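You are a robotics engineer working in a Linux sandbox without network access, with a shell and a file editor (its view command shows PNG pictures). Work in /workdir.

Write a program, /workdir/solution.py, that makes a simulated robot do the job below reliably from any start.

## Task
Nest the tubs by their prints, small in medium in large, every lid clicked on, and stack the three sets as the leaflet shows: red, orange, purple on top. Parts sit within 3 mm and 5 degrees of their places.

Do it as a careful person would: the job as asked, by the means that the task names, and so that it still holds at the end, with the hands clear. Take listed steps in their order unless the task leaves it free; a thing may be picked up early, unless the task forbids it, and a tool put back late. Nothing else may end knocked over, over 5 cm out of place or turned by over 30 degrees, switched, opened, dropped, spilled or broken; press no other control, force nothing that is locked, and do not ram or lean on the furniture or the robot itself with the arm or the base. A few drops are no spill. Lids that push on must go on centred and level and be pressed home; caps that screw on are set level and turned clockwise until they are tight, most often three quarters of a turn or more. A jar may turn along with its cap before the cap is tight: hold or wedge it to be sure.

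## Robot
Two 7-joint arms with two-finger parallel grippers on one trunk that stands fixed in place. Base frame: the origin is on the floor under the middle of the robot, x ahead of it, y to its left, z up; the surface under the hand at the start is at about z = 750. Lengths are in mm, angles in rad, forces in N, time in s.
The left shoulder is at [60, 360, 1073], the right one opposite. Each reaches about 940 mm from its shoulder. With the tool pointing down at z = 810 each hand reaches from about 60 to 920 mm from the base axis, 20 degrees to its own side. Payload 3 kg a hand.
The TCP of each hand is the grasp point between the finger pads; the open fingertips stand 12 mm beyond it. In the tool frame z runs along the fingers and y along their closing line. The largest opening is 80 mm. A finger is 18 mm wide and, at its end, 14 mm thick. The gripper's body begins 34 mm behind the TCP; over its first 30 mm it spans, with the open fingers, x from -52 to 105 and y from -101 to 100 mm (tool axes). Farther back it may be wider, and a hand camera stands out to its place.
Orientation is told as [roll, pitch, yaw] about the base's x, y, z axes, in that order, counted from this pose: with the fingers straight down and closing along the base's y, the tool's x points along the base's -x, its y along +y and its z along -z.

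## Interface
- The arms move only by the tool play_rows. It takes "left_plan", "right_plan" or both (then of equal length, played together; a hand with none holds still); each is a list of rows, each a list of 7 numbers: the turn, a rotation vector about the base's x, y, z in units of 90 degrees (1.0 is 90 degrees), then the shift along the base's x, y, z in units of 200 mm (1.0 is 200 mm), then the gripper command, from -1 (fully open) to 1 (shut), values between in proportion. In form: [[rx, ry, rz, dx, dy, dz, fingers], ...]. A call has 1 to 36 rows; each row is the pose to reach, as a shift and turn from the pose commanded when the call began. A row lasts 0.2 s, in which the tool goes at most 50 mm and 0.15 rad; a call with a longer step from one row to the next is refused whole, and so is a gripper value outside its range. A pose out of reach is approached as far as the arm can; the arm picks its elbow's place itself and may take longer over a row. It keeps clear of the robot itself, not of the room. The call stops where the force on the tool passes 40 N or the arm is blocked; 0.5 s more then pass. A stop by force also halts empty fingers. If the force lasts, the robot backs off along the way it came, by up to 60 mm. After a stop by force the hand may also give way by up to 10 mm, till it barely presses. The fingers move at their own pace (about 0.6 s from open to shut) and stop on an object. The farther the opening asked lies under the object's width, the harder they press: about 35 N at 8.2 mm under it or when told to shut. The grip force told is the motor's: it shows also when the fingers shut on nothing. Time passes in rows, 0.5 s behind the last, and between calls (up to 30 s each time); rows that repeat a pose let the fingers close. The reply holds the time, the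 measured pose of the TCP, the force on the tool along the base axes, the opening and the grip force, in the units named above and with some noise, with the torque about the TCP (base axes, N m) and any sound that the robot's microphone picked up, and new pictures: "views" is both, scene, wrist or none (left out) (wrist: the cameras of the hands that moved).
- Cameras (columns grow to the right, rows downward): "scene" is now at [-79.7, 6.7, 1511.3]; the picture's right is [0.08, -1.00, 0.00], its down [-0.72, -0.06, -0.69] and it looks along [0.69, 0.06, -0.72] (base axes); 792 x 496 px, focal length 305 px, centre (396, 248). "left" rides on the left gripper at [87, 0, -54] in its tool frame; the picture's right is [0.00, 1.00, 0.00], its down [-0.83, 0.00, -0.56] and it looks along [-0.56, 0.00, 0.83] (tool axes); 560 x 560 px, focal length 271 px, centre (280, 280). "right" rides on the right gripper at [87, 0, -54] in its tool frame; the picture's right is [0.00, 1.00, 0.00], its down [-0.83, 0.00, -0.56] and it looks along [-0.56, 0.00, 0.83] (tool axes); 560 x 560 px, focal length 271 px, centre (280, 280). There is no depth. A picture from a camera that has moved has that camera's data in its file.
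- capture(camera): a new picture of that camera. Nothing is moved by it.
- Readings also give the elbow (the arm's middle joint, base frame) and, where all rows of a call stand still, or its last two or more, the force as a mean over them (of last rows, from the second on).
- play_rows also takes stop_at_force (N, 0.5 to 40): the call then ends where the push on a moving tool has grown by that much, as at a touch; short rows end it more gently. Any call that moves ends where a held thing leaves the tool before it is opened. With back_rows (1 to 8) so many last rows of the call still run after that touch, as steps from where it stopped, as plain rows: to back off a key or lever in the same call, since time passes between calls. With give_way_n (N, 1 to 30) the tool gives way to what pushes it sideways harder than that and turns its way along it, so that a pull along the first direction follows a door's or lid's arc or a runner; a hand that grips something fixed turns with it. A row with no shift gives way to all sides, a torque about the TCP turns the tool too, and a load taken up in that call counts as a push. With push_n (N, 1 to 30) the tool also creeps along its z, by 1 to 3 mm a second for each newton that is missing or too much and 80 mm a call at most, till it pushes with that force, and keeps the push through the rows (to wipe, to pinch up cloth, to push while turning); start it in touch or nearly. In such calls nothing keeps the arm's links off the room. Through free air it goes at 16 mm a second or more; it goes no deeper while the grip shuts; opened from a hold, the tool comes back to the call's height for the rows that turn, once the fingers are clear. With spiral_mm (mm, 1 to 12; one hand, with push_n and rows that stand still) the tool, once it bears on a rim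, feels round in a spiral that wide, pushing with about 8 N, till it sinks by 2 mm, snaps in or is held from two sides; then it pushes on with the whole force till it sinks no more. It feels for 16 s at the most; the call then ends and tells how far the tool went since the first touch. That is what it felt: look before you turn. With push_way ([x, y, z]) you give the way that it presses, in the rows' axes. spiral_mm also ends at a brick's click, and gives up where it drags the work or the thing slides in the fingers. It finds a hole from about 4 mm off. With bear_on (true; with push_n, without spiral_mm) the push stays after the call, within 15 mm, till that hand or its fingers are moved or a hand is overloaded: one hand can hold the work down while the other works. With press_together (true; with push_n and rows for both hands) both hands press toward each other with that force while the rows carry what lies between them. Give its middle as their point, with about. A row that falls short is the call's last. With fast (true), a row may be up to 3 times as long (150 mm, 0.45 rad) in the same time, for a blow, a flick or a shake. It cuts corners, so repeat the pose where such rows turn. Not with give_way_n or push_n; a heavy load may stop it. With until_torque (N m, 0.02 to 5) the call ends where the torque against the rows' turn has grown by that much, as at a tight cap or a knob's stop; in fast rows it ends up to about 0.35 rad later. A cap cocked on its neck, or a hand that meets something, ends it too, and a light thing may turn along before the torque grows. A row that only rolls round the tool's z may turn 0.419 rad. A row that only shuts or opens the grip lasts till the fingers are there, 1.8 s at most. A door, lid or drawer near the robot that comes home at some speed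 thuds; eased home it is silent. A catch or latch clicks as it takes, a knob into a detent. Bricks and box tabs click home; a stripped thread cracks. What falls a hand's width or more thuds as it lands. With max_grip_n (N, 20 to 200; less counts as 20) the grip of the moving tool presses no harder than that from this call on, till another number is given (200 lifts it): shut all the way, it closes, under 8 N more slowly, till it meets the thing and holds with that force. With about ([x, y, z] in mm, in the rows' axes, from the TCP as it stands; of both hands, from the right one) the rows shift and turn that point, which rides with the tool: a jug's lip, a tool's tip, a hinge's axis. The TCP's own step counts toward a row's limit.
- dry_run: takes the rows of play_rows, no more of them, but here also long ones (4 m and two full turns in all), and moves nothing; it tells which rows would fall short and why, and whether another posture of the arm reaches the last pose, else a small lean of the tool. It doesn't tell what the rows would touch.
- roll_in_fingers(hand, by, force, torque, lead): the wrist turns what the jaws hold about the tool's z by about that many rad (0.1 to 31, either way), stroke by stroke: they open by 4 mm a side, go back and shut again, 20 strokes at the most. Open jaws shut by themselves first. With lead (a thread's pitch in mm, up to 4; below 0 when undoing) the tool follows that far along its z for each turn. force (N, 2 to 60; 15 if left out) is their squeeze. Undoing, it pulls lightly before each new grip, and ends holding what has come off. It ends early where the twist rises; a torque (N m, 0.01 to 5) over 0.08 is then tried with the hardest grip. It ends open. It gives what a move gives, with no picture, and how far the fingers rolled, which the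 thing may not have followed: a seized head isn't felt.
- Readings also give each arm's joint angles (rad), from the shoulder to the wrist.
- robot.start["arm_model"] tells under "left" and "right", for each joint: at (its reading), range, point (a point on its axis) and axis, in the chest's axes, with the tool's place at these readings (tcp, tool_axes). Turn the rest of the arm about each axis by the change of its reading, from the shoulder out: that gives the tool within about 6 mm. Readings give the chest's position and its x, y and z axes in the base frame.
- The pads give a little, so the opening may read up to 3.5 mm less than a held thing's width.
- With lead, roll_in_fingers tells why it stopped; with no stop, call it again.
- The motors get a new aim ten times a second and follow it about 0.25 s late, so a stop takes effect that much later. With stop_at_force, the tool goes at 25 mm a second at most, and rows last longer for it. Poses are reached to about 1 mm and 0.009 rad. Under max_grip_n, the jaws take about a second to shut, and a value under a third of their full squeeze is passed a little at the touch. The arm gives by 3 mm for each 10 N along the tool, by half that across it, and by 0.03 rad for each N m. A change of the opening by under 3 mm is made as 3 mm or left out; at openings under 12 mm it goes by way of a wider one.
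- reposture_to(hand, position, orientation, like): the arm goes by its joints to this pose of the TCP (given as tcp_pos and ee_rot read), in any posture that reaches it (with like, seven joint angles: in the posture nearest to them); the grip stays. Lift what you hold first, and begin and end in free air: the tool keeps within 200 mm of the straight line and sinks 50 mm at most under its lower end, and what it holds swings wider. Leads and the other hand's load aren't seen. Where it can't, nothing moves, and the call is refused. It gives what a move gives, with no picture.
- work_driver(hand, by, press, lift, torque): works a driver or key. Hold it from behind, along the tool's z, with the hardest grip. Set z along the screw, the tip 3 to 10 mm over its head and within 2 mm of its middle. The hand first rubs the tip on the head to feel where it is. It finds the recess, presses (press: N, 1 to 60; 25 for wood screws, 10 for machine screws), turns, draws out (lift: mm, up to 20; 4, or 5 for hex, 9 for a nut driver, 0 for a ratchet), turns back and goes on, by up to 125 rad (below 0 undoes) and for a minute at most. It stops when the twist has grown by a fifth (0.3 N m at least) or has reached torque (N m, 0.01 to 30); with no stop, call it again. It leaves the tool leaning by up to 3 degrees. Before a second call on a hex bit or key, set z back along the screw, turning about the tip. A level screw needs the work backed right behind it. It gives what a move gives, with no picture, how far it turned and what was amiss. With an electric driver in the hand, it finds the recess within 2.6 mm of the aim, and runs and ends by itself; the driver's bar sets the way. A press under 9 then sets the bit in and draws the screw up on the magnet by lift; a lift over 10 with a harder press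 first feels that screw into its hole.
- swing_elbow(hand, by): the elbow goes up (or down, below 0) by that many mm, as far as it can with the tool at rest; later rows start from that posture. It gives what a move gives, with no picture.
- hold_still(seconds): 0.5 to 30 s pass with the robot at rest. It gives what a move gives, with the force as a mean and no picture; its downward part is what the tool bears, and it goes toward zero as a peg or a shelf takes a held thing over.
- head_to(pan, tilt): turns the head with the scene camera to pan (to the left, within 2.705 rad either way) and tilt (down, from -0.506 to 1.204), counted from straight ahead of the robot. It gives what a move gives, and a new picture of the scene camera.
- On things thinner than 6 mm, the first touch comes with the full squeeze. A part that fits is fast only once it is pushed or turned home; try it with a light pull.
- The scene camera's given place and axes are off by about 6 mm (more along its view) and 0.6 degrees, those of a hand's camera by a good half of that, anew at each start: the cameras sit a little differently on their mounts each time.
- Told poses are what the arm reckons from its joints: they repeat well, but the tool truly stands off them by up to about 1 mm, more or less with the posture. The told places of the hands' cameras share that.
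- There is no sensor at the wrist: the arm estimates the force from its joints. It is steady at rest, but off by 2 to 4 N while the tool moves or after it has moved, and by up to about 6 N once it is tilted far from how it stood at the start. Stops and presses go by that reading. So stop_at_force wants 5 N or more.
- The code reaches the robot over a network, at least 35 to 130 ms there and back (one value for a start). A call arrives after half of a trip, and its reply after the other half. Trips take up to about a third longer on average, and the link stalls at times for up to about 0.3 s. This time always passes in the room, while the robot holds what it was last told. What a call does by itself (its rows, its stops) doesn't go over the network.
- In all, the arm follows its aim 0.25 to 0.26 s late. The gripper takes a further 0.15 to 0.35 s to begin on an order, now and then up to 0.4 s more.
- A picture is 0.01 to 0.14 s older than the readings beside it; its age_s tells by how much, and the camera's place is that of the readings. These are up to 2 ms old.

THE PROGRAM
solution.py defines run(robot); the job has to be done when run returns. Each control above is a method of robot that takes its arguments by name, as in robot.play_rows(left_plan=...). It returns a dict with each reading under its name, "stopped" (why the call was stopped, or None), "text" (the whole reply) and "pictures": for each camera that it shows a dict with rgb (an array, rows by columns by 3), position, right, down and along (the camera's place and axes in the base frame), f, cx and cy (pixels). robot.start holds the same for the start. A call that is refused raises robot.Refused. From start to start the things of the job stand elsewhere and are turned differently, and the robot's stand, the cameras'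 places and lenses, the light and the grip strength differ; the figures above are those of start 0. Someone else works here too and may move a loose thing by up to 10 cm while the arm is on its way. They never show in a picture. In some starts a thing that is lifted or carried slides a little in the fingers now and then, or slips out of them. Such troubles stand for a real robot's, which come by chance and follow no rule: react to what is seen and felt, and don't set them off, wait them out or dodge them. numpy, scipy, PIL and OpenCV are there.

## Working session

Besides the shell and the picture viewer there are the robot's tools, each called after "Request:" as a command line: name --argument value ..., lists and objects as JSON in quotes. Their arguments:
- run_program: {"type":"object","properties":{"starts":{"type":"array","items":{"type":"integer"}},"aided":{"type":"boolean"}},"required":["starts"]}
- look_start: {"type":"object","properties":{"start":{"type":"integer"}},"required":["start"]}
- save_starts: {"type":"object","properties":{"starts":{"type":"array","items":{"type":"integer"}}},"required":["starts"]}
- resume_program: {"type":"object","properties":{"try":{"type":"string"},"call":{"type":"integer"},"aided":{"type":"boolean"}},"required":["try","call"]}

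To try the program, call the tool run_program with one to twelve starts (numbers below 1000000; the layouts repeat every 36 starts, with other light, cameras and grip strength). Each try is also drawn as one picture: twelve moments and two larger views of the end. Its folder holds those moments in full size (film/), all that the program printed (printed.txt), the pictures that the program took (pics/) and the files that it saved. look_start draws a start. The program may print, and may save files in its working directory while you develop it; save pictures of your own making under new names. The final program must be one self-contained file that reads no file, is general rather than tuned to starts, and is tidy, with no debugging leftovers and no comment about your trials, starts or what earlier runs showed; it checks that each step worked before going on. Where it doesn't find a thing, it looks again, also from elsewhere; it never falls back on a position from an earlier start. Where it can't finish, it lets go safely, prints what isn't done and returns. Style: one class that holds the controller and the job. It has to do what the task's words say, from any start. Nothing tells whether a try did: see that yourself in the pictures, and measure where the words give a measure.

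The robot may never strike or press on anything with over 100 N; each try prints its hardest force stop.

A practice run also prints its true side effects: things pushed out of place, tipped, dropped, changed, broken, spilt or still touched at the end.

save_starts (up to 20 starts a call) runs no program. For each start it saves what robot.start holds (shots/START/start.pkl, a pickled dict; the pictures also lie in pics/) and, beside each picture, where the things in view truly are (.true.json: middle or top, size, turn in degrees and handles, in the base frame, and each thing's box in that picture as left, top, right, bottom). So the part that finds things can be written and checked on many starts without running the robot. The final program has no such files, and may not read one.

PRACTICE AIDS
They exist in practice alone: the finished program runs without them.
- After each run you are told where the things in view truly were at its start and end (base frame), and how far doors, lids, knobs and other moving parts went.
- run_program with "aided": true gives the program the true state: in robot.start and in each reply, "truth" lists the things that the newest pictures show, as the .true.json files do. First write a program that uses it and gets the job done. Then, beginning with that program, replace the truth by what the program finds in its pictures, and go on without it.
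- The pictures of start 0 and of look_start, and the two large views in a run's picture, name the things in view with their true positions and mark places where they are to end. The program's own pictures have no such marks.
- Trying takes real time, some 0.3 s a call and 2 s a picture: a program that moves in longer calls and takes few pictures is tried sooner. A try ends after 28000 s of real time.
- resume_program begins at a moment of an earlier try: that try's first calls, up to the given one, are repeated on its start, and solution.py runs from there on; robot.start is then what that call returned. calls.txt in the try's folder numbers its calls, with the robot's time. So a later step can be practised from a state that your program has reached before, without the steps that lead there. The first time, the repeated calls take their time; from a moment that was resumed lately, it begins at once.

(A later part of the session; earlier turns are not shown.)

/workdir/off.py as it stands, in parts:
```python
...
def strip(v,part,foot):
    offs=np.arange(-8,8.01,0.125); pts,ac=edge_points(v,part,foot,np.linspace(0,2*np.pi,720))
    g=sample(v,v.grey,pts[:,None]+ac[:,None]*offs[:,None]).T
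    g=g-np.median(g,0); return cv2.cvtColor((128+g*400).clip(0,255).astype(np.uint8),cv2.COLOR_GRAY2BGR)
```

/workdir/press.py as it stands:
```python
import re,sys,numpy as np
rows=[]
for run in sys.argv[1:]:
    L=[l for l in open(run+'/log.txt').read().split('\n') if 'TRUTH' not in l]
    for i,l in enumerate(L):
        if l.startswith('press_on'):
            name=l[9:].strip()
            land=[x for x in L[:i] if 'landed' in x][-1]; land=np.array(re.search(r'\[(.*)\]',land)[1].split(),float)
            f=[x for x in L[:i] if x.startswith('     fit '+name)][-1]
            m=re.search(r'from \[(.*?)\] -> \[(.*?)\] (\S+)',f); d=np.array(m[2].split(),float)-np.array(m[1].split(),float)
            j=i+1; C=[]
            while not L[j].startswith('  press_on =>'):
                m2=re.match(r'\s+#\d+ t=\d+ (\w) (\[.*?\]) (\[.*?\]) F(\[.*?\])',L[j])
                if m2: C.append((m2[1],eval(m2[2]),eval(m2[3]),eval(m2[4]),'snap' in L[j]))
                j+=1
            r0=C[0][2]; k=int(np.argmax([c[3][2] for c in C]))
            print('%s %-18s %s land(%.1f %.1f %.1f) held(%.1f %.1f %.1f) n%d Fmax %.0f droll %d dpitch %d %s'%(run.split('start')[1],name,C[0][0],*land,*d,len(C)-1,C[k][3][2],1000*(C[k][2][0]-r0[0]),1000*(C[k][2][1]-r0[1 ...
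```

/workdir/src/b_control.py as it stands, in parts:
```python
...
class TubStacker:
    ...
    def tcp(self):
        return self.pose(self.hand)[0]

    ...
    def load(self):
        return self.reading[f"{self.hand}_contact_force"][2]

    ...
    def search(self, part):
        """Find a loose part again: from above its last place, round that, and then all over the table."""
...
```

```bash
cd /workdir && python3 press.py runs/028_* runs/025_* | awk '{n=$0; if (n ~ /NO/ || n ~ /n[5-9] / ) print}' | cut -c1-120 | head -40; echo; grep -h -A2 "^grasp_turn .* lid" runs/032_*/log.txt runs/028_*/log.txt | grep -v "^--" | grep -v "#" | paste - - | sed 's/  */ /g' | sort | uniq -c; grep -h "tub tray" -r shots/0/pics/*.true.json | head -2; python3 - <<'E'
import json,glob
for f in glob.glob('/workdir/shots/*/pics/*scene*.true.json')[:1]:
    t=json.load(open(f)); t=t if isinstance(t,list) else t.get('things',t)
    for x in t:
        if 'tray' in str(x) or 'scale' in str(x): print(x)
E
```

```text
38 small red lid      l land(0.2 -0.4 3.1) held(-0.5 0.3 -0.0) n6 Fmax 20 droll -1 dpitch -3 snap
38 small orange lid   l land(0.6 0.1 3.3) held(-0.7 0.2 0.0) n6 Fmax 16 droll -2 dpitch -5 snap
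38 medium orange lid  l land(0.3 -0.1 3.5) held(-0.6 -0.1 0.0) n6 Fmax 18 droll -2 dpitch -3 snap
38 large orange lid   l land(0.6 -0.2 5.2) held(0.8 -0.1 -0.0) n7 Fmax 20 droll -4 dpitch -5 snap
38 small purple lid   r land(0.2 0.1 3.4) held(-0.1 -0.6 -0.8) n6 Fmax 21 droll 0 dpitch -6 snap
38 medium purple lid  r land(0.0 0.4 4.4) held(-0.1 -0.5 -0.1) n5 Fmax 14 droll 1 dpitch -4 snap
39 small red lid      l land(0.4 -0.3 5.0) held(-0.1 -0.6 -1.0) n5 Fmax 14 droll -2 dpitch -2 snap
39 medium red lid     r land(0.4 -0.1 4.7) held(-0.7 0.0 -0.5) n5 Fmax 16 droll 0 dpitch -1 snap
39 large red lid      l land(0.1 -0.8 6.9) held(0.2 -0.5 -0.7) n5 Fmax 11 droll 1 dpitch -1 snap
39 small orange lid   l land(-0.1 -0.6 4.7) held(0.6 -1.1 -0.4) n7 Fmax 20 droll -5 dpitch -6 snap
39 medium orange lid  l land(0.6 -0.1 5.1) held(0.7 -1.1 -0.4) n7 Fmax 18 droll -3 dpitch -6 snap
39 large orange lid   l land(0.6 -0.3 5.1) held(1.0 -0.5 -1.2) n5 Fmax 11 droll 3 dpitch -5 snap
39 small purple lid   r land(-0.1 -0.1 3.9) held(-0.7 -0.0 -0.0) n6 Fmax 16 droll 1 dpitch -7 snap
39 medium purple lid  r land(1.2 0.7 3.8) held(-0.1 0.4 -0.2) n6 Fmax 18 droll 1 dpitch -5 snap
40 small red lid      l land(0.6 0.5 4.1) held(0.0 -0.4 -1.0) n5 Fmax 18 droll -2 dpitch -1 snap
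40 small orange lid   l land(-0.1 -0.8 4.2) held(1.3 -0.3 -0.3) n6 Fmax 18 droll -4 dpitch -5 snap
40 medium orange lid  l land(0.8 -0.1 4.2) held(0.2 -0.7 -0.8) n7 Fmax 24 droll -3 dpitch -4 snap
40 small purple lid   r land(0.9 0.5 4.4) held(1.4 -0.4 0.2) n5 Fmax 14 droll 4 dpitch -3 snap
40 medium purple lid  r land(0.5 0.6 4.3) held(-0.8 -0.1 0.5) n7 Fmax 24 droll 2 dpitch -4 snap
41 small red lid      l land(0.3 -0.3 4.7) held(-0.2 0.7 -1.1) n5 Fmax 17 droll -3 dpitch -2 snap
41 large red lid      l land(0.6 0.0 4.2) held(0.2 0.2 -0.6) n6 Fmax 21 droll 0 dpitch -3 snap
41 small orange lid   l land(-0.1 0.1 4.4) held(0.9 0.3 -0.5) n5 Fmax 15 droll -2 dpitch -4 snap
41 medium orange lid  l land(0.9 -0.3 4.8) held(-0.1 0.3 -0.8) n6 Fmax 17 droll -1 dpitch -5 snap
41 small purple lid   r land(0.4 0.7 4.0) held(0.2 0.2 0.1) n7 Fmax 18 droll 3 dpitch -3 snap
41 medium purple lid  r land(0.1 0.1 4.1) held(0.3 0.6 -0.4) n6 Fmax 14 droll 2 dpitch -3 snap
43 small red lid      l land(1.0 0.5 3.7) held(0.2 -0.1 -0.3) n5 Fmax 15 droll -3 dpitch -4 snap
43 medium orange lid  l land(-0.3 -0.7 4.0) held(-0.0 -0.1 -0.3) n5 Fmax 14 droll 0 dpitch -3 snap
43 small purple lid   r land(0.4 0.5 4.3) held(0.8 0.1 -0.7) n6 Fmax 17 droll 4 dpitch -7 snap
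43 medium purple lid  r land(-0.4 0.0 4.4) held(0.1 0.4 -0.6) n6 Fmax 17 droll 2 dpitch -3 snap
44 small red lid      l land(0.5 -0.0 3.9) held(-0.0 -0.8 -0.6) n6 Fmax 20 droll -3 dpitch -5 snap
44 large red lid      l land(0.4 0.3 4.6) held(-0.2 -0.0 -0.8) n6 Fmax 18 droll 0 dpitch -3 snap
44 small orange lid   l land(-0.1 -0.2 4.5) held(-0.6 -0.8 -0.8) n6 Fmax 18 droll -3 dpitch -4 snap
44 medium orange lid  l land(0.4 0.0 4.7) held(0.4 -0.3 -0.9) n6 Fmax 16 droll -2 dpitch -3 snap
44 small purple lid   r land(-0.1 0.8 4.0) held(0.3 0.7 0.2) n7 Fmax 17 droll 3 dpitch -7 snap
44 medium purple lid  r land(0.6 -0.2 4.8) held(0.9 0.9 0.0) n6 Fmax 14 droll 2 dpitch -5 snap
45 small red lid      l land(0.1 -0.2 4.3) held(0.5 0.2 -0.4) n6 Fmax 21 droll -3 dpitch -4 snap
45 small orange lid   l land(0.7 -0.0 3.8) held(0.2 0.0 0.0) n5 Fmax 15 droll -2 dpitch -2 snap
45 medium orange lid  l land(0.4 0.0 6.0) held(0.9 -0.3 0.4) n6 Fmax 18 droll -2 dpitch -4 snap
45 small purple lid   r land(0.1 0.4 4.2) held(0.1 0.0 -0.6) n7 Fmax 20 droll 6 dpitch -6 snap
45 medium purple lid  r land(0.9 0.3 4.2) held(0.8 -0.1 -1.0) n6 Fmax 16 droll 2 dpitch -4 snap

      1 grasp_turn large orange lid	 grasp_turn => [ 0. 0. -18.]
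     23 grasp_turn large orange lid	 grasp_turn => [0. 0. 0.]
     21 grasp_turn large purple lid	 grasp_turn => [0. 0. 0.]
      2 grasp_turn large red lid	 grasp_turn => [ 0. 0. 18.]
      1 grasp_turn large red lid	 grasp_turn => [ 0. 0. 36.]
     19 grasp_turn large red lid	 grasp_turn => [ 0. 0. 72.]
      1 grasp_turn large red lid	 grasp_turn => [ 0. 0. 90.]
     31 grasp_turn medium orange lid	 grasp_turn => [ 0. 0. 90.]
      1 grasp_turn medium orange lid	 grasp_turn => [0. 0. 0.]
     21 grasp_turn medium purple lid	 grasp_turn => [ 0. 0. -90.]
     16 grasp_turn medium red lid	 grasp_turn => [ 0. 0. -54.]
      7 grasp_turn medium red lid	 grasp_turn => [ 0. 0. -72.]
     23 grasp_turn small orange lid	 grasp_turn => [0. 0. 0.]
     24 grasp_turn small purple lid	 grasp_turn => [0. 0. 0.]
      1 grasp_turn small red lid	 grasp_turn => [ 0. 0. -18.]
     22 grasp_turn small red lid	 grasp_turn => [0. 0. 0.]
```

```bash
cd /workdir && cat > bias.py <<'E'
import re,sys,collections,numpy as np
np.set_printoptions(precision=1,suppress=True,linewidth=200,sign='+',floatmode='fixed')
D=collections.defaultdict(list)
for run in sys.argv[1:]:
    acc=collections.defaultdict(list); ctx=None; hand=None; tcp=None; col=None
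    for l in open(run+'/log.txt'):
        w=l.split(' ')[0].strip()
        if w=='add': col=l.split()[2]; kind=l.split()[3]
        if w in('bring','inspect','still_held','pick','set_down'): ctx=w
        m=re.match(r'\s+#\d+ t=\d+ (\w) (\[.*?\])',l)
        if m: hand=m[1]; tcp=np.array(eval(m[2]))
        m=re.match(r"\s+fit (\w+) (\w+) (\w+) from \[(.*?)\] -> \[(.*?)\] (\S+) ?(\('TRUE', (\[.*?\]))?",l)
        if not m or float(m[6])<0.75 or col in(None,'red'): continue
        f=np.array(m[5].split(),float)
        if ctx=='still_held' and tcp[2]>850:
            acc[hand,'heldfit'].append((f-tcp)[:2])
            if m[8]: acc[hand,'true-tcp'].append(np.array(eval(m[8]))-tcp[:2])
        elif ctx in('bring','inspect') and m[8] and m[3]=='tub': acc[hand,ctx].append(f[:2]-eval(m[8]))
    for h in 'lr':
        if not acc[h,'bring']: continue
        M={k:np.mean(acc[h,k],0) if acc[h,k] else np.full(2,np.nan) for k in('bring','inspect','heldfit','true-tcp')}
        print(run[5:],h,*[f'{k} {v}' for k,v in M.items()],'far-near',M['bring']-M['inspect'])
        for k,v in M.items(): D[k].append(v)
for k in D: D[k]=np.array(D[k])
print('far-near std',np.nanstd(D['bring']-D['inspect'],0),'mean',np.nanmean(D['bring']-D['inspect'],0))
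for k in('bring','inspect'):
    e=D[k]+D['true-tcp']-[-0.6,0]; print(k,'aim error w/ const hang',np.nanmean(e,0),np.nanstd(e,0))
    e=D[k]+D['true-tcp']-D['heldfit']; print(k,'aim error w/ fitted hang',np.nanmean(e,0),np.nanstd(e,0))
E
python3 bias.py runs/032_* runs/028_* runs/025_*; grep -A3 misses runs/032_start88/log.txt | grep -E "misses|mount" | cut -c1-200
```

```text
032_start38 l bring [+0.4 +0.9] inspect [+0.3 +0.7] heldfit [+0.6 +0.7] true-tcp [+0.6 +0.3] far-near [+0.1 +0.2]
032_start38 r bring [-0.2 +0.6] inspect [-0.1 +0.4] heldfit [+0.3 -0.4] true-tcp [+0.0 -0.9] far-near [-0.1 +0.2]
032_start42 l bring [-0.2 -0.6] inspect [-0.5 -0.3] heldfit [-0.3 -0.3] true-tcp [+0.8 -0.4] far-near [+0.3 -0.3]
032_start54 l bring [-1.5 -0.4] inspect [-1.0 +0.4] heldfit [+0.7 -0.1] true-tcp [+1.8 -0.4] far-near [-0.5 -0.8]
032_start54 r bring [-0.7 -0.0] inspect [-0.4 -0.6] heldfit [+0.3 -0.4] true-tcp [+0.2 -0.7] far-near [-0.3 +0.6]
032_start72 l bring [-0.7 +0.1] inspect [-0.4 +0.1] heldfit [+0.9 -0.2] true-tcp [+1.2 -0.2] far-near [-0.3 +0.0]
032_start72 r bring [-0.6 +0.9] inspect [-0.4 +0.6] heldfit [+0.4 -0.2] true-tcp [+1.1 +0.1] far-near [-0.2 +0.3]
032_start73 l bring [-0.1 +0.2] inspect [+0.1 +0.2] heldfit [+0.4 +0.0] true-tcp [+0.6 -0.0] far-near [-0.2 +0.0]
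032_start73 r bring [+0.1 -0.4] inspect [+0.1 -0.5] heldfit [+0.3 +0.2] true-tcp [+0.1 +1.1] far-near [-0.0 +0.1]
032_start82 l bring [-0.6 +0.2] inspect [-0.5 +0.1] heldfit [+0.5 -0.3] true-tcp [+1.8 -0.3] far-near [-0.1 +0.1]
032_start82 r bring [-0.8 -0.2] inspect [-0.5 +0.2] heldfit [+0.5 +0.1] true-tcp [+0.8 -0.4] far-near [-0.3 -0.5]
032_start83 l bring [+0.4 -0.5] inspect [+0.3 -0.1] heldfit [+0.1 +0.0] true-tcp [+0.6 +0.3] far-near [+0.0 -0.3]
032_start83 r bring [+0.3 -0.6] inspect [+0.3 -0.6] heldfit [+0.5 +0.0] true-tcp [+0.1 +0.1] far-near [-0.0 +0.1]
032_start84 l bring [-1.1 -0.5] inspect [-0.9 -0.6] heldfit [+0.0 +0.0] true-tcp [+0.9 +0.4] far-near [-0.1 +0.2]
032_start84 r bring [-0.2 -0.0] inspect [+0.2 -0.2] heldfit [+0.3 +0.3] true-tcp [+0.2 +0.2] far-near [-0.4 +0.2]
032_start85 l bring [-0.7 +0.4] inspect [+0.0 +0.4] heldfit [+0.7 -0.8] true-tcp [+0.6 -0.0] far-near [-0.7 +0.1]
032_start85 r bring [-0.3 -0.1] inspect [-0.1 -0.2] heldfit [+0.2 -0.6] true-tcp [+0.0 -0.1] far-near [-0.1 +0.2]
032_start87 l bring [-0.9 -0.5] inspect [-0.7 -0.4] heldfit [+0.9 +0.2] true-tcp [+1.7 +0.5] far-near [-0.2 -0.1]
032_start87 r bring [-0.0 -0.3] inspect [+0.0 -0.3] heldfit [+0.8 +0.0] true-tcp [+0.4 +0.0] far-near [-0.0 +0.0]
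032_start88 l bring [-0.4 -0.2] inspect [+0.1 -0.2] heldfit [+1.0 -0.6] true-tcp [+1.2 +0.1] far-near [-0.4 -0.0]
032_start88 r bring [-0.6 -2.2] inspect [-0.5 -0.7] heldfit [-0.5 +1.1] true-tcp [+nan +nan] far-near [-0.1 -1.5]
032_start89 l bring [-0.7 +0.2] inspect [-0.3 -0.0] heldfit [+0.8 -0.4] true-tcp [+0.5 -0.3] far-near [-0.4 +0.2]
032_start89 r bring [-0.1 +0.5] inspect [-0.0 +0.3] heldfit [+0.6 -0.5] true-tcp [+0.5 -0.4] far-near [-0.1 +0.2]
028_start38 l bring [+0.0 +0.4] inspect [+0.2 +0.5] heldfit [-0.7 -0.1] true-tcp [-0.0 -0.4] far-near [-0.1 -0.1]
028_start38 r bring [+0.0 +0.7] inspect [-0.2 +0.6] heldfit [+0.0 -0.5] true-tcp [+0.0 -0.1] far-near [+0.2 +0.1]
028_start39 l bring [-0.7 +1.2] inspect [-0.5 +0.5] heldfit [+0.7 -0.9] true-tcp [+0.7 -0.2] far-near [-0.3 +0.7]
028_start39 r bring [-1.0 -0.3] inspect [-0.8 -0.2] heldfit [-0.4 +0.1] true-tcp [+0.0 +0.5] far-near [-0.2 -0.0]
028_start40 l bring [-0.7 +0.1] inspect [-0.2 +0.0] heldfit [+1.1 -0.4] true-tcp [+1.0 -0.3] far-near [-0.4 +0.0]
028_start40 r bring [-0.5 +0.0] inspect [-0.4 -0.1] heldfit [+0.4 -0.2] true-tcp [+1.2 +0.3] far-near [-0.0 +0.2]
028_start41 l bring [-0.6 +0.2] inspect [-0.4 +0.3] heldfit [+0.7 +0.3] true-tcp [+1.1 +0.1] far-near [-0.2 -0.1]
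028_start41 r bring [-0.2 +0.2] inspect [-0.1 +0.3] heldfit [+0.3 +0.3] true-tcp [+0.2 +0.0] far-near [-0.2 -0.1]
028_start43 l bring [+0.2 -0.1] inspect [+0.3 -0.1] heldfit [+0.1 -0.2] true-tcp [+0.1 -0.1] far-near [-0.0 -0.0]
028_start43 r bring [-0.6 -0.1] inspect [-0.3 -0.1] heldfit [+0.7 +0.2] true-tcp [+1.3 +0.9] far-near [-0.3 -0.0]
028_start44 l bring [-0.4 +0.2] inspect [-0.4 -0.2] heldfit [-0.1 -0.5] true-tcp [+0.1 -0.1] far-near [+0.1 +0.4]
028_start44 r bring [-0.2 -0.1] inspect [+0.2 -0.2] heldfit [+0.5 +0.7] true-tcp [+0.5 -0.2] far-near [-0.4 +0.1]
028_start45 l bring [-0.1 -0.3] inspect [-0.1 -0.4] heldfit [+0.2 -0.2] true-tcp [+0.2 +0.1] far-near [-0.0 +0.1]
028_start45 r bring [-0.7 -0.1] inspect [-0.5 -0.1] heldfit [+0.7 -0.0] true-tcp [+0.5 -0.9] far-near [-0.2 +0.0]
028_start54 l bring [-1.0 -0.9] inspect [-0.7 -0.2] heldfit [+0.4 +0.1] true-tcp [+0.9 -0.6] far-near [-0.3 -0.7]
028_start54 r bring [+0.4 +0.3] inspect [+0.3 -0.5] heldfit [-0.2 -0.8] true-tcp [+0.2 +0.2] far-near [+0.1 +0.7]
028_start55 l bring [-0.8 +0.3] inspect [-0.3 +0.4] heldfit [+1.0 +0.6] true-tcp [+1.1 +0.1] far-near [-0.4 -0.2]
028_start55 r bring [-0.1 +0.3] inspect [-0.0 +0.4] heldfit [+0.8 +0.6] true-tcp [+0.3 -0.2] far-near [-0.1 -0.1]
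028_start60 l bring [-0.4 -0.8] inspect [-0.3 -0.5] heldfit [+0.4 -0.3] true-tcp [+1.1 +0.2] far-near [-0.0 -0.3]
028_start60 r bring [-1.5 -0.5] inspect [-0.8 -0.6] heldfit [+0.7 -0.4] true-tcp [+0.7 +0.6] far-near [-0.7 +0.0]
028_start66 l bring [-0.5 +1.4] inspect [-0.2 +0.6] heldfit [+0.1 -0.7] true-tcp [-0.0 -0.2] far-near [-0.3 +0.8]
028_start66 r bring [-1.7 +0.6] inspect [-0.8 +0.8] heldfit [+1.3 +0.4] true-tcp [+0.5 -0.4] far-near [-1.0 -0.2]
025_start37 l bring [+0.2 -0.4] inspect [+0.3 +0.1] heldfit [+0.6 -0.0] true-tcp [+0.2 -0.3] far-near [-0.2 -0.5]
025_start37 r bring [-0.6 +0.2] inspect [-0.2 +0.0] heldfit [+0.5 +0.1] true-tcp [+0.3 -0.5] far-near [-0.4 +0.1]
025_start50 l bring [-0.9 -0.5] inspect [-0.5 -0.0] heldfit [+0.7 +0.0] true-tcp [+1.6 -0.1] far-near [-0.4 -0.4]
025_start50 r bring [+0.1 -0.6] inspect [+0.1 -0.8] heldfit [-0.2 +0.1] true-tcp [-0.4 +1.0] far-near [+0.1 +0.2]
025_start59 l bring [-0.3 -0.4] inspect [+0.0 -0.7] heldfit [+0.9 -0.6] true-tcp [+0.4 -0.2] far-near [-0.3 +0.3]
025_start59 r bring [-0.4 +0.3] inspect [-0.2 -0.1] heldfit [-0.5 -0.5] true-tcp [-0.7 +0.5] far-near [-0.2 +0.4]
far-near std [+0.2 +0.4] mean [-0.2 +0.0]
bring aim error w/ const hang [+0.8 -0.0] [+0.5 +0.6]
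bring aim error w/ fitted hang [-0.3 +0.1] [+0.6 +0.7]
inspect aim error w/ const hang [+1.0 -0.0] [+0.5 +0.5]
inspect aim error w/ fitted hang [-0.1 +0.1] [+0.4 +0.5]
     misses [0.09 0.11 0.24 0.31 0.34 0.29 0.27 0.07 0.21]
   mount left [0.00021208051943078396, -0.006658125637187595, -0.003248621033308171, -2.078906249643848, 0.21222769788744533, 3.00448337423434]
     misses [0.53 0.36 0.42 0.47 0.55 0.57 0.41 0.43 0.34]
   mount right [-0.010167652933607168, 0.004351980080116391, 0.014393300141171078, 1.9813296878579107, 1.339207083599506, -6.410423002632233]
```

```bash
cd /workdir && cat > bias2.py <<'E'
import re,sys,collections,numpy as np
np.set_printoptions(precision=2,suppress=True,linewidth=200,sign='+',floatmode='fixed')
R=[]; S=collections.defaultdict(list)
for run in sys.argv[1:]:
    ctx=None; tcp=None; rec=None; first=False
    for l in open(run+'/log.txt'):
        w=l.split(' ')[0].strip()
        if w=='add': _,size,col,kind=l.split(); rec={'run':run,'n':(size,col)} if kind=='lid' else None; first=True; R+= [rec] if rec is not None else []
        if w=='SUM' and first and 'NOT' not in l:
            first=False; S[size,kind].append(np.array(re.search(r'to seat \[(.*?)\]',l)[1].split(),float))
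        if w in('bring','inspect','still_held','pick','set_down'): ctx=w
        m=re.match(r'\s+#\d+ t=\d+ (\w) (\[.*?\]) (\[.*?\])',l)
        if m: hand=m[1]; tcp=np.array(eval(m[2])); yaw=eval(m[3])[2]
        m=re.match(r"\s+fit (\w+) (\w+) (\w+) from \[(.*?)\] -> \[(.*?)\] (\S+) ?(\('TRUE', (\[.*?\]))?",l)
        if not m or rec is None: continue
        f=np.array(m[5].split(),float); c,s=np.cos(yaw),np.sin(yaw); T=np.array([[c,s],[-s,c]])
        if ctx=='still_held':
            k='stack' if tcp[2]>805 and abs(yaw)<0.05 and tcp[0]<500 and abs(tcp[1])<110 else 'pick'
            rec.setdefault(k,T@(f-tcp)[:2]); rec.setdefault(k+'s',float(m[6]))
            if m[8] and k=='stack': rec.setdefault('true',np.array(eval(m[8]))-tcp[:2])
        elif ctx=='bring' and m[8] and m[3]=='tub' and m[1]==rec['n'][0]: rec.setdefault('far',f[:2]-eval(m[8]))
        elif ctx=='inspect' and m[8] and m[3]=='tub' and m[1]=='large': rec.setdefault('near',f[:2]-eval(m[8]))
R=[r for r in R if all(k in r for k in('pick','stack','true','far','near'))]; print(len(R))
A={k:np.array([r[k] for r in R]) for k in('pick','stack','true','far','near')}
for k in A: print(k,A[k].mean(0),A[k].std(0))
for v in('far','near'):
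  for k in('pick','stack'):
    for a in(0,0.35,0.7,1): e=A[v]+A['true']-a*A[k]; print(v,k,a,e.mean(0),e.std(0))
for k in S: print(k,len(S[k]),np.mean(S[k],0),np.std(S[k],0))
E
python3 bias2.py runs/032_* runs/028_* runs/025_*
```

```text
103
pick [-0.29 -0.12] [+0.70 +0.46]
stack [+0.07 -0.10] [+0.68 +0.49]
true [+0.36 +0.03] [+0.84 +0.47]
far [-0.64 -0.01] [+0.65 +0.72]
near [-0.23 -0.01] [+0.49 +0.53]
far pick 0 [-0.28 +0.02] [+0.96 +0.70]
far pick 0.35 [-0.18 +0.06] [+0.87 +0.77]
far pick 0.7 [-0.08 +0.11] [+0.85 +0.86]
far pick 1 [+0.00 +0.15] [+0.89 +0.95]
far stack 0 [-0.28 +0.02] [+0.96 +0.70]
far stack 0.35 [-0.31 +0.06] [+0.81 +0.75]
far stack 0.7 [-0.33 +0.09] [+0.72 +0.83]
far stack 1 [-0.35 +0.12] [+0.69 +0.92]
near pick 0 [+0.13 +0.01] [+0.83 +0.56]
near pick 0.35 [+0.23 +0.06] [+0.73 +0.58]
near pick 0.7 [+0.33 +0.10] [+0.71 +0.65]
near pick 1 [+0.41 +0.14] [+0.76 +0.73]
near stack 0 [+0.13 +0.01] [+0.83 +0.56]
near stack 0.35 [+0.10 +0.05] [+0.67 +0.56]
near stack 0.7 [+0.08 +0.09] [+0.56 +0.61]
near stack 1 [+0.06 +0.12] [+0.54 +0.68]
('medium', 'tub') 77 [+0.32 -0.04 +0.00] [+0.68 +0.78 +0.00]
('small', 'tub') 77 [+0.01 +0.17 +0.00] [+0.60 +0.70 +0.00]
('small', 'lid') 76 [-0.49 +0.10 +0.00] [+0.83 +0.93 +0.00]
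('medium', 'lid') 75 [-0.30 +0.02 +0.00] [+0.77 +0.63 +0.00]
('large', 'lid') 75 [+0.00 +0.00 +0.00] [+0.00 +0.00 +0.00]
('large', 'tub') 51 [+0.18 -0.10 +0.00] [+0.32 +0.25 +0.00]
```

```bash
cd /workdir && cat > bias3.py <<'E'
import re,sys,collections,numpy as np
np.set_printoptions(precision=2,suppress=True,linewidth=200,sign='+',floatmode='fixed')
S=collections.defaultdict(list)
for run in sys.argv[1:]:
    ctx=None; P={}; n=0
    for l in open(run+'/log.txt'):
        w=l.split(' ')[0].strip()
        if w=='add': _,size,col,kind=l.split(); key=col[0]+size[0].upper()+kind[0]; tub=key[:2]+'t'; n=0; stage=0
        if w in('bring','inspect','still_held','pick','set_down'): ctx=w
        m=re.match(r'\s+#\d+ t=\d+ (\w) (\[.*?\]) (\[.*?\])',l)
        if m: tcp=np.array(eval(m[2]))
        if 'TRUTH' in l: P={m[0]:np.array(list(map(int,m[1:]))) for m in re.findall(r'(\w{3})\((-?\d+),(-?\d+),(-?\d+)\|',l)}
        if ctx is None or 'key' not in dir(): continue
        if n==0 and key in P:
            for tag,pat in (('1 above','  still_held =>'),('2 landed','make_fast'),('3 pressed','  press_on =>'),('4 final','leave')):
                if l.startswith(pat) and tcp[2]>795 and abs(P[key][0]-tcp[0])<5: S[kind,size,tag].append(P[key][:2]-tcp[:2]); last=tcp
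            if l.startswith('  leave =>') : S[kind,size,'5 released'].append(P[key][:2]-last[:2])
        m=re.match(r"\s+fit (\w+) (\w+) (\w+) from \[(.*?)\] -> \[(.*?)\] (\S+) ?(\('TRUE', (\[.*?\]))?",l)
        if m and ctx=='inspect' and m[8] and (m[1],m[2],m[3])==(size,col,kind) and float(m[6])>.8: S[kind,size,'6 fit-true'].append(np.array(m[5].split(),float)[:2]-eval(m[8]))
        if l.startswith('  inspect =>'): n+=1
for k in sorted(S): a=np.array(S[k]); a=a[np.abs(a).max(1)<5]; print(k,len(a),a.mean(0),a.std(0))
E
python3 bias3.py runs/032_* runs/028_* runs/025_*
```

```text
('lid', 'large', '1 above') 76 [+0.41 -0.00] [+0.69 +0.43]
('lid', 'large', '2 landed') 76 [+0.31 -0.05] [+0.62 +0.50]
('lid', 'large', '3 pressed') 76 [+0.11 -0.00] [+0.56 +0.46]
('lid', 'large', '4 final') 75 [+0.09 -0.01] [+0.54 +0.46]
('lid', 'large', '5 released') 75 [+0.09 +0.00] [+0.57 +0.58]
('lid', 'large', '6 fit-true') 75 [-0.21 +0.00] [+0.43 +0.57]
('lid', 'medium', '1 above') 52 [+0.14 +0.05] [+0.87 +0.49]
('lid', 'medium', '2 landed') 50 [+0.05 -0.07] [+0.71 +0.40]
('lid', 'medium', '3 pressed') 50 [-0.20 -0.01] [+0.46 +0.42]
('lid', 'medium', '4 final') 50 [-0.14 +0.03] [+0.43 +0.46]
('lid', 'medium', '5 released') 50 [-0.30 +0.09] [+0.55 +0.57]
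('lid', 'medium', '6 fit-true') 62 [-0.16 +0.03] [+0.49 +0.54]
('lid', 'small', '1 above') 52 [+0.58 +0.00] [+0.74 +0.44]
('lid', 'small', '2 landed') 52 [+0.46 -0.01] [+0.76 +0.39]
('lid', 'small', '3 pressed') 52 [+0.13 -0.02] [+0.48 +0.43]
('lid', 'small', '4 final') 52 [+0.07 -0.06] [+0.54 +0.42]
('lid', 'small', '5 released') 52 [-0.15 +0.09] [+0.60 +0.62]
('lid', 'small', '6 fit-true') 82 [-0.33 -0.00] [+0.48 +0.50]
('tub', 'large', '1 above') 51 [+0.45 -0.02] [+0.56 +0.41]
('tub', 'large', '2 landed') 51 [+0.24 +0.06] [+0.60 +0.44]
('tub', 'large', '4 final') 51 [+0.08 +0.02] [+0.41 +0.47]
('tub', 'large', '5 released') 51 [+0.00 -0.04] [+0.53 +0.89]
('tub', 'large', '6 fit-true') 51 [-0.21 -0.01] [+0.47 +0.52]
('tub', 'medium', '1 above') 77 [+0.34 +0.04] [+0.59 +0.51]
('tub', 'medium', '2 landed') 77 [+0.14 -0.00] [+0.64 +0.42]
('tub', 'medium', '4 final') 77 [+0.14 -0.00] [+0.64 +0.42]
('tub', 'medium', '5 released') 77 [+0.05 -0.05] [+0.77 +0.57]
('tub', 'medium', '6 fit-true') 87 [-0.20 +0.06] [+0.49 +0.50]
('tub', 'small', '1 above') 77 [+0.04 -0.03] [+0.56 +0.45]
('tub', 'small', '2 landed') 76 [-0.22 -0.03] [+0.57 +0.44]
('tub', 'small', '4 final') 76 [-0.22 -0.03] [+0.57 +0.44]
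('tub', 'small', '5 released') 77 [-0.27 +0.08] [+0.60 +0.61]
('tub', 'small', '6 fit-true') 83 [-0.33 -0.03] [+0.49 +0.54]
```

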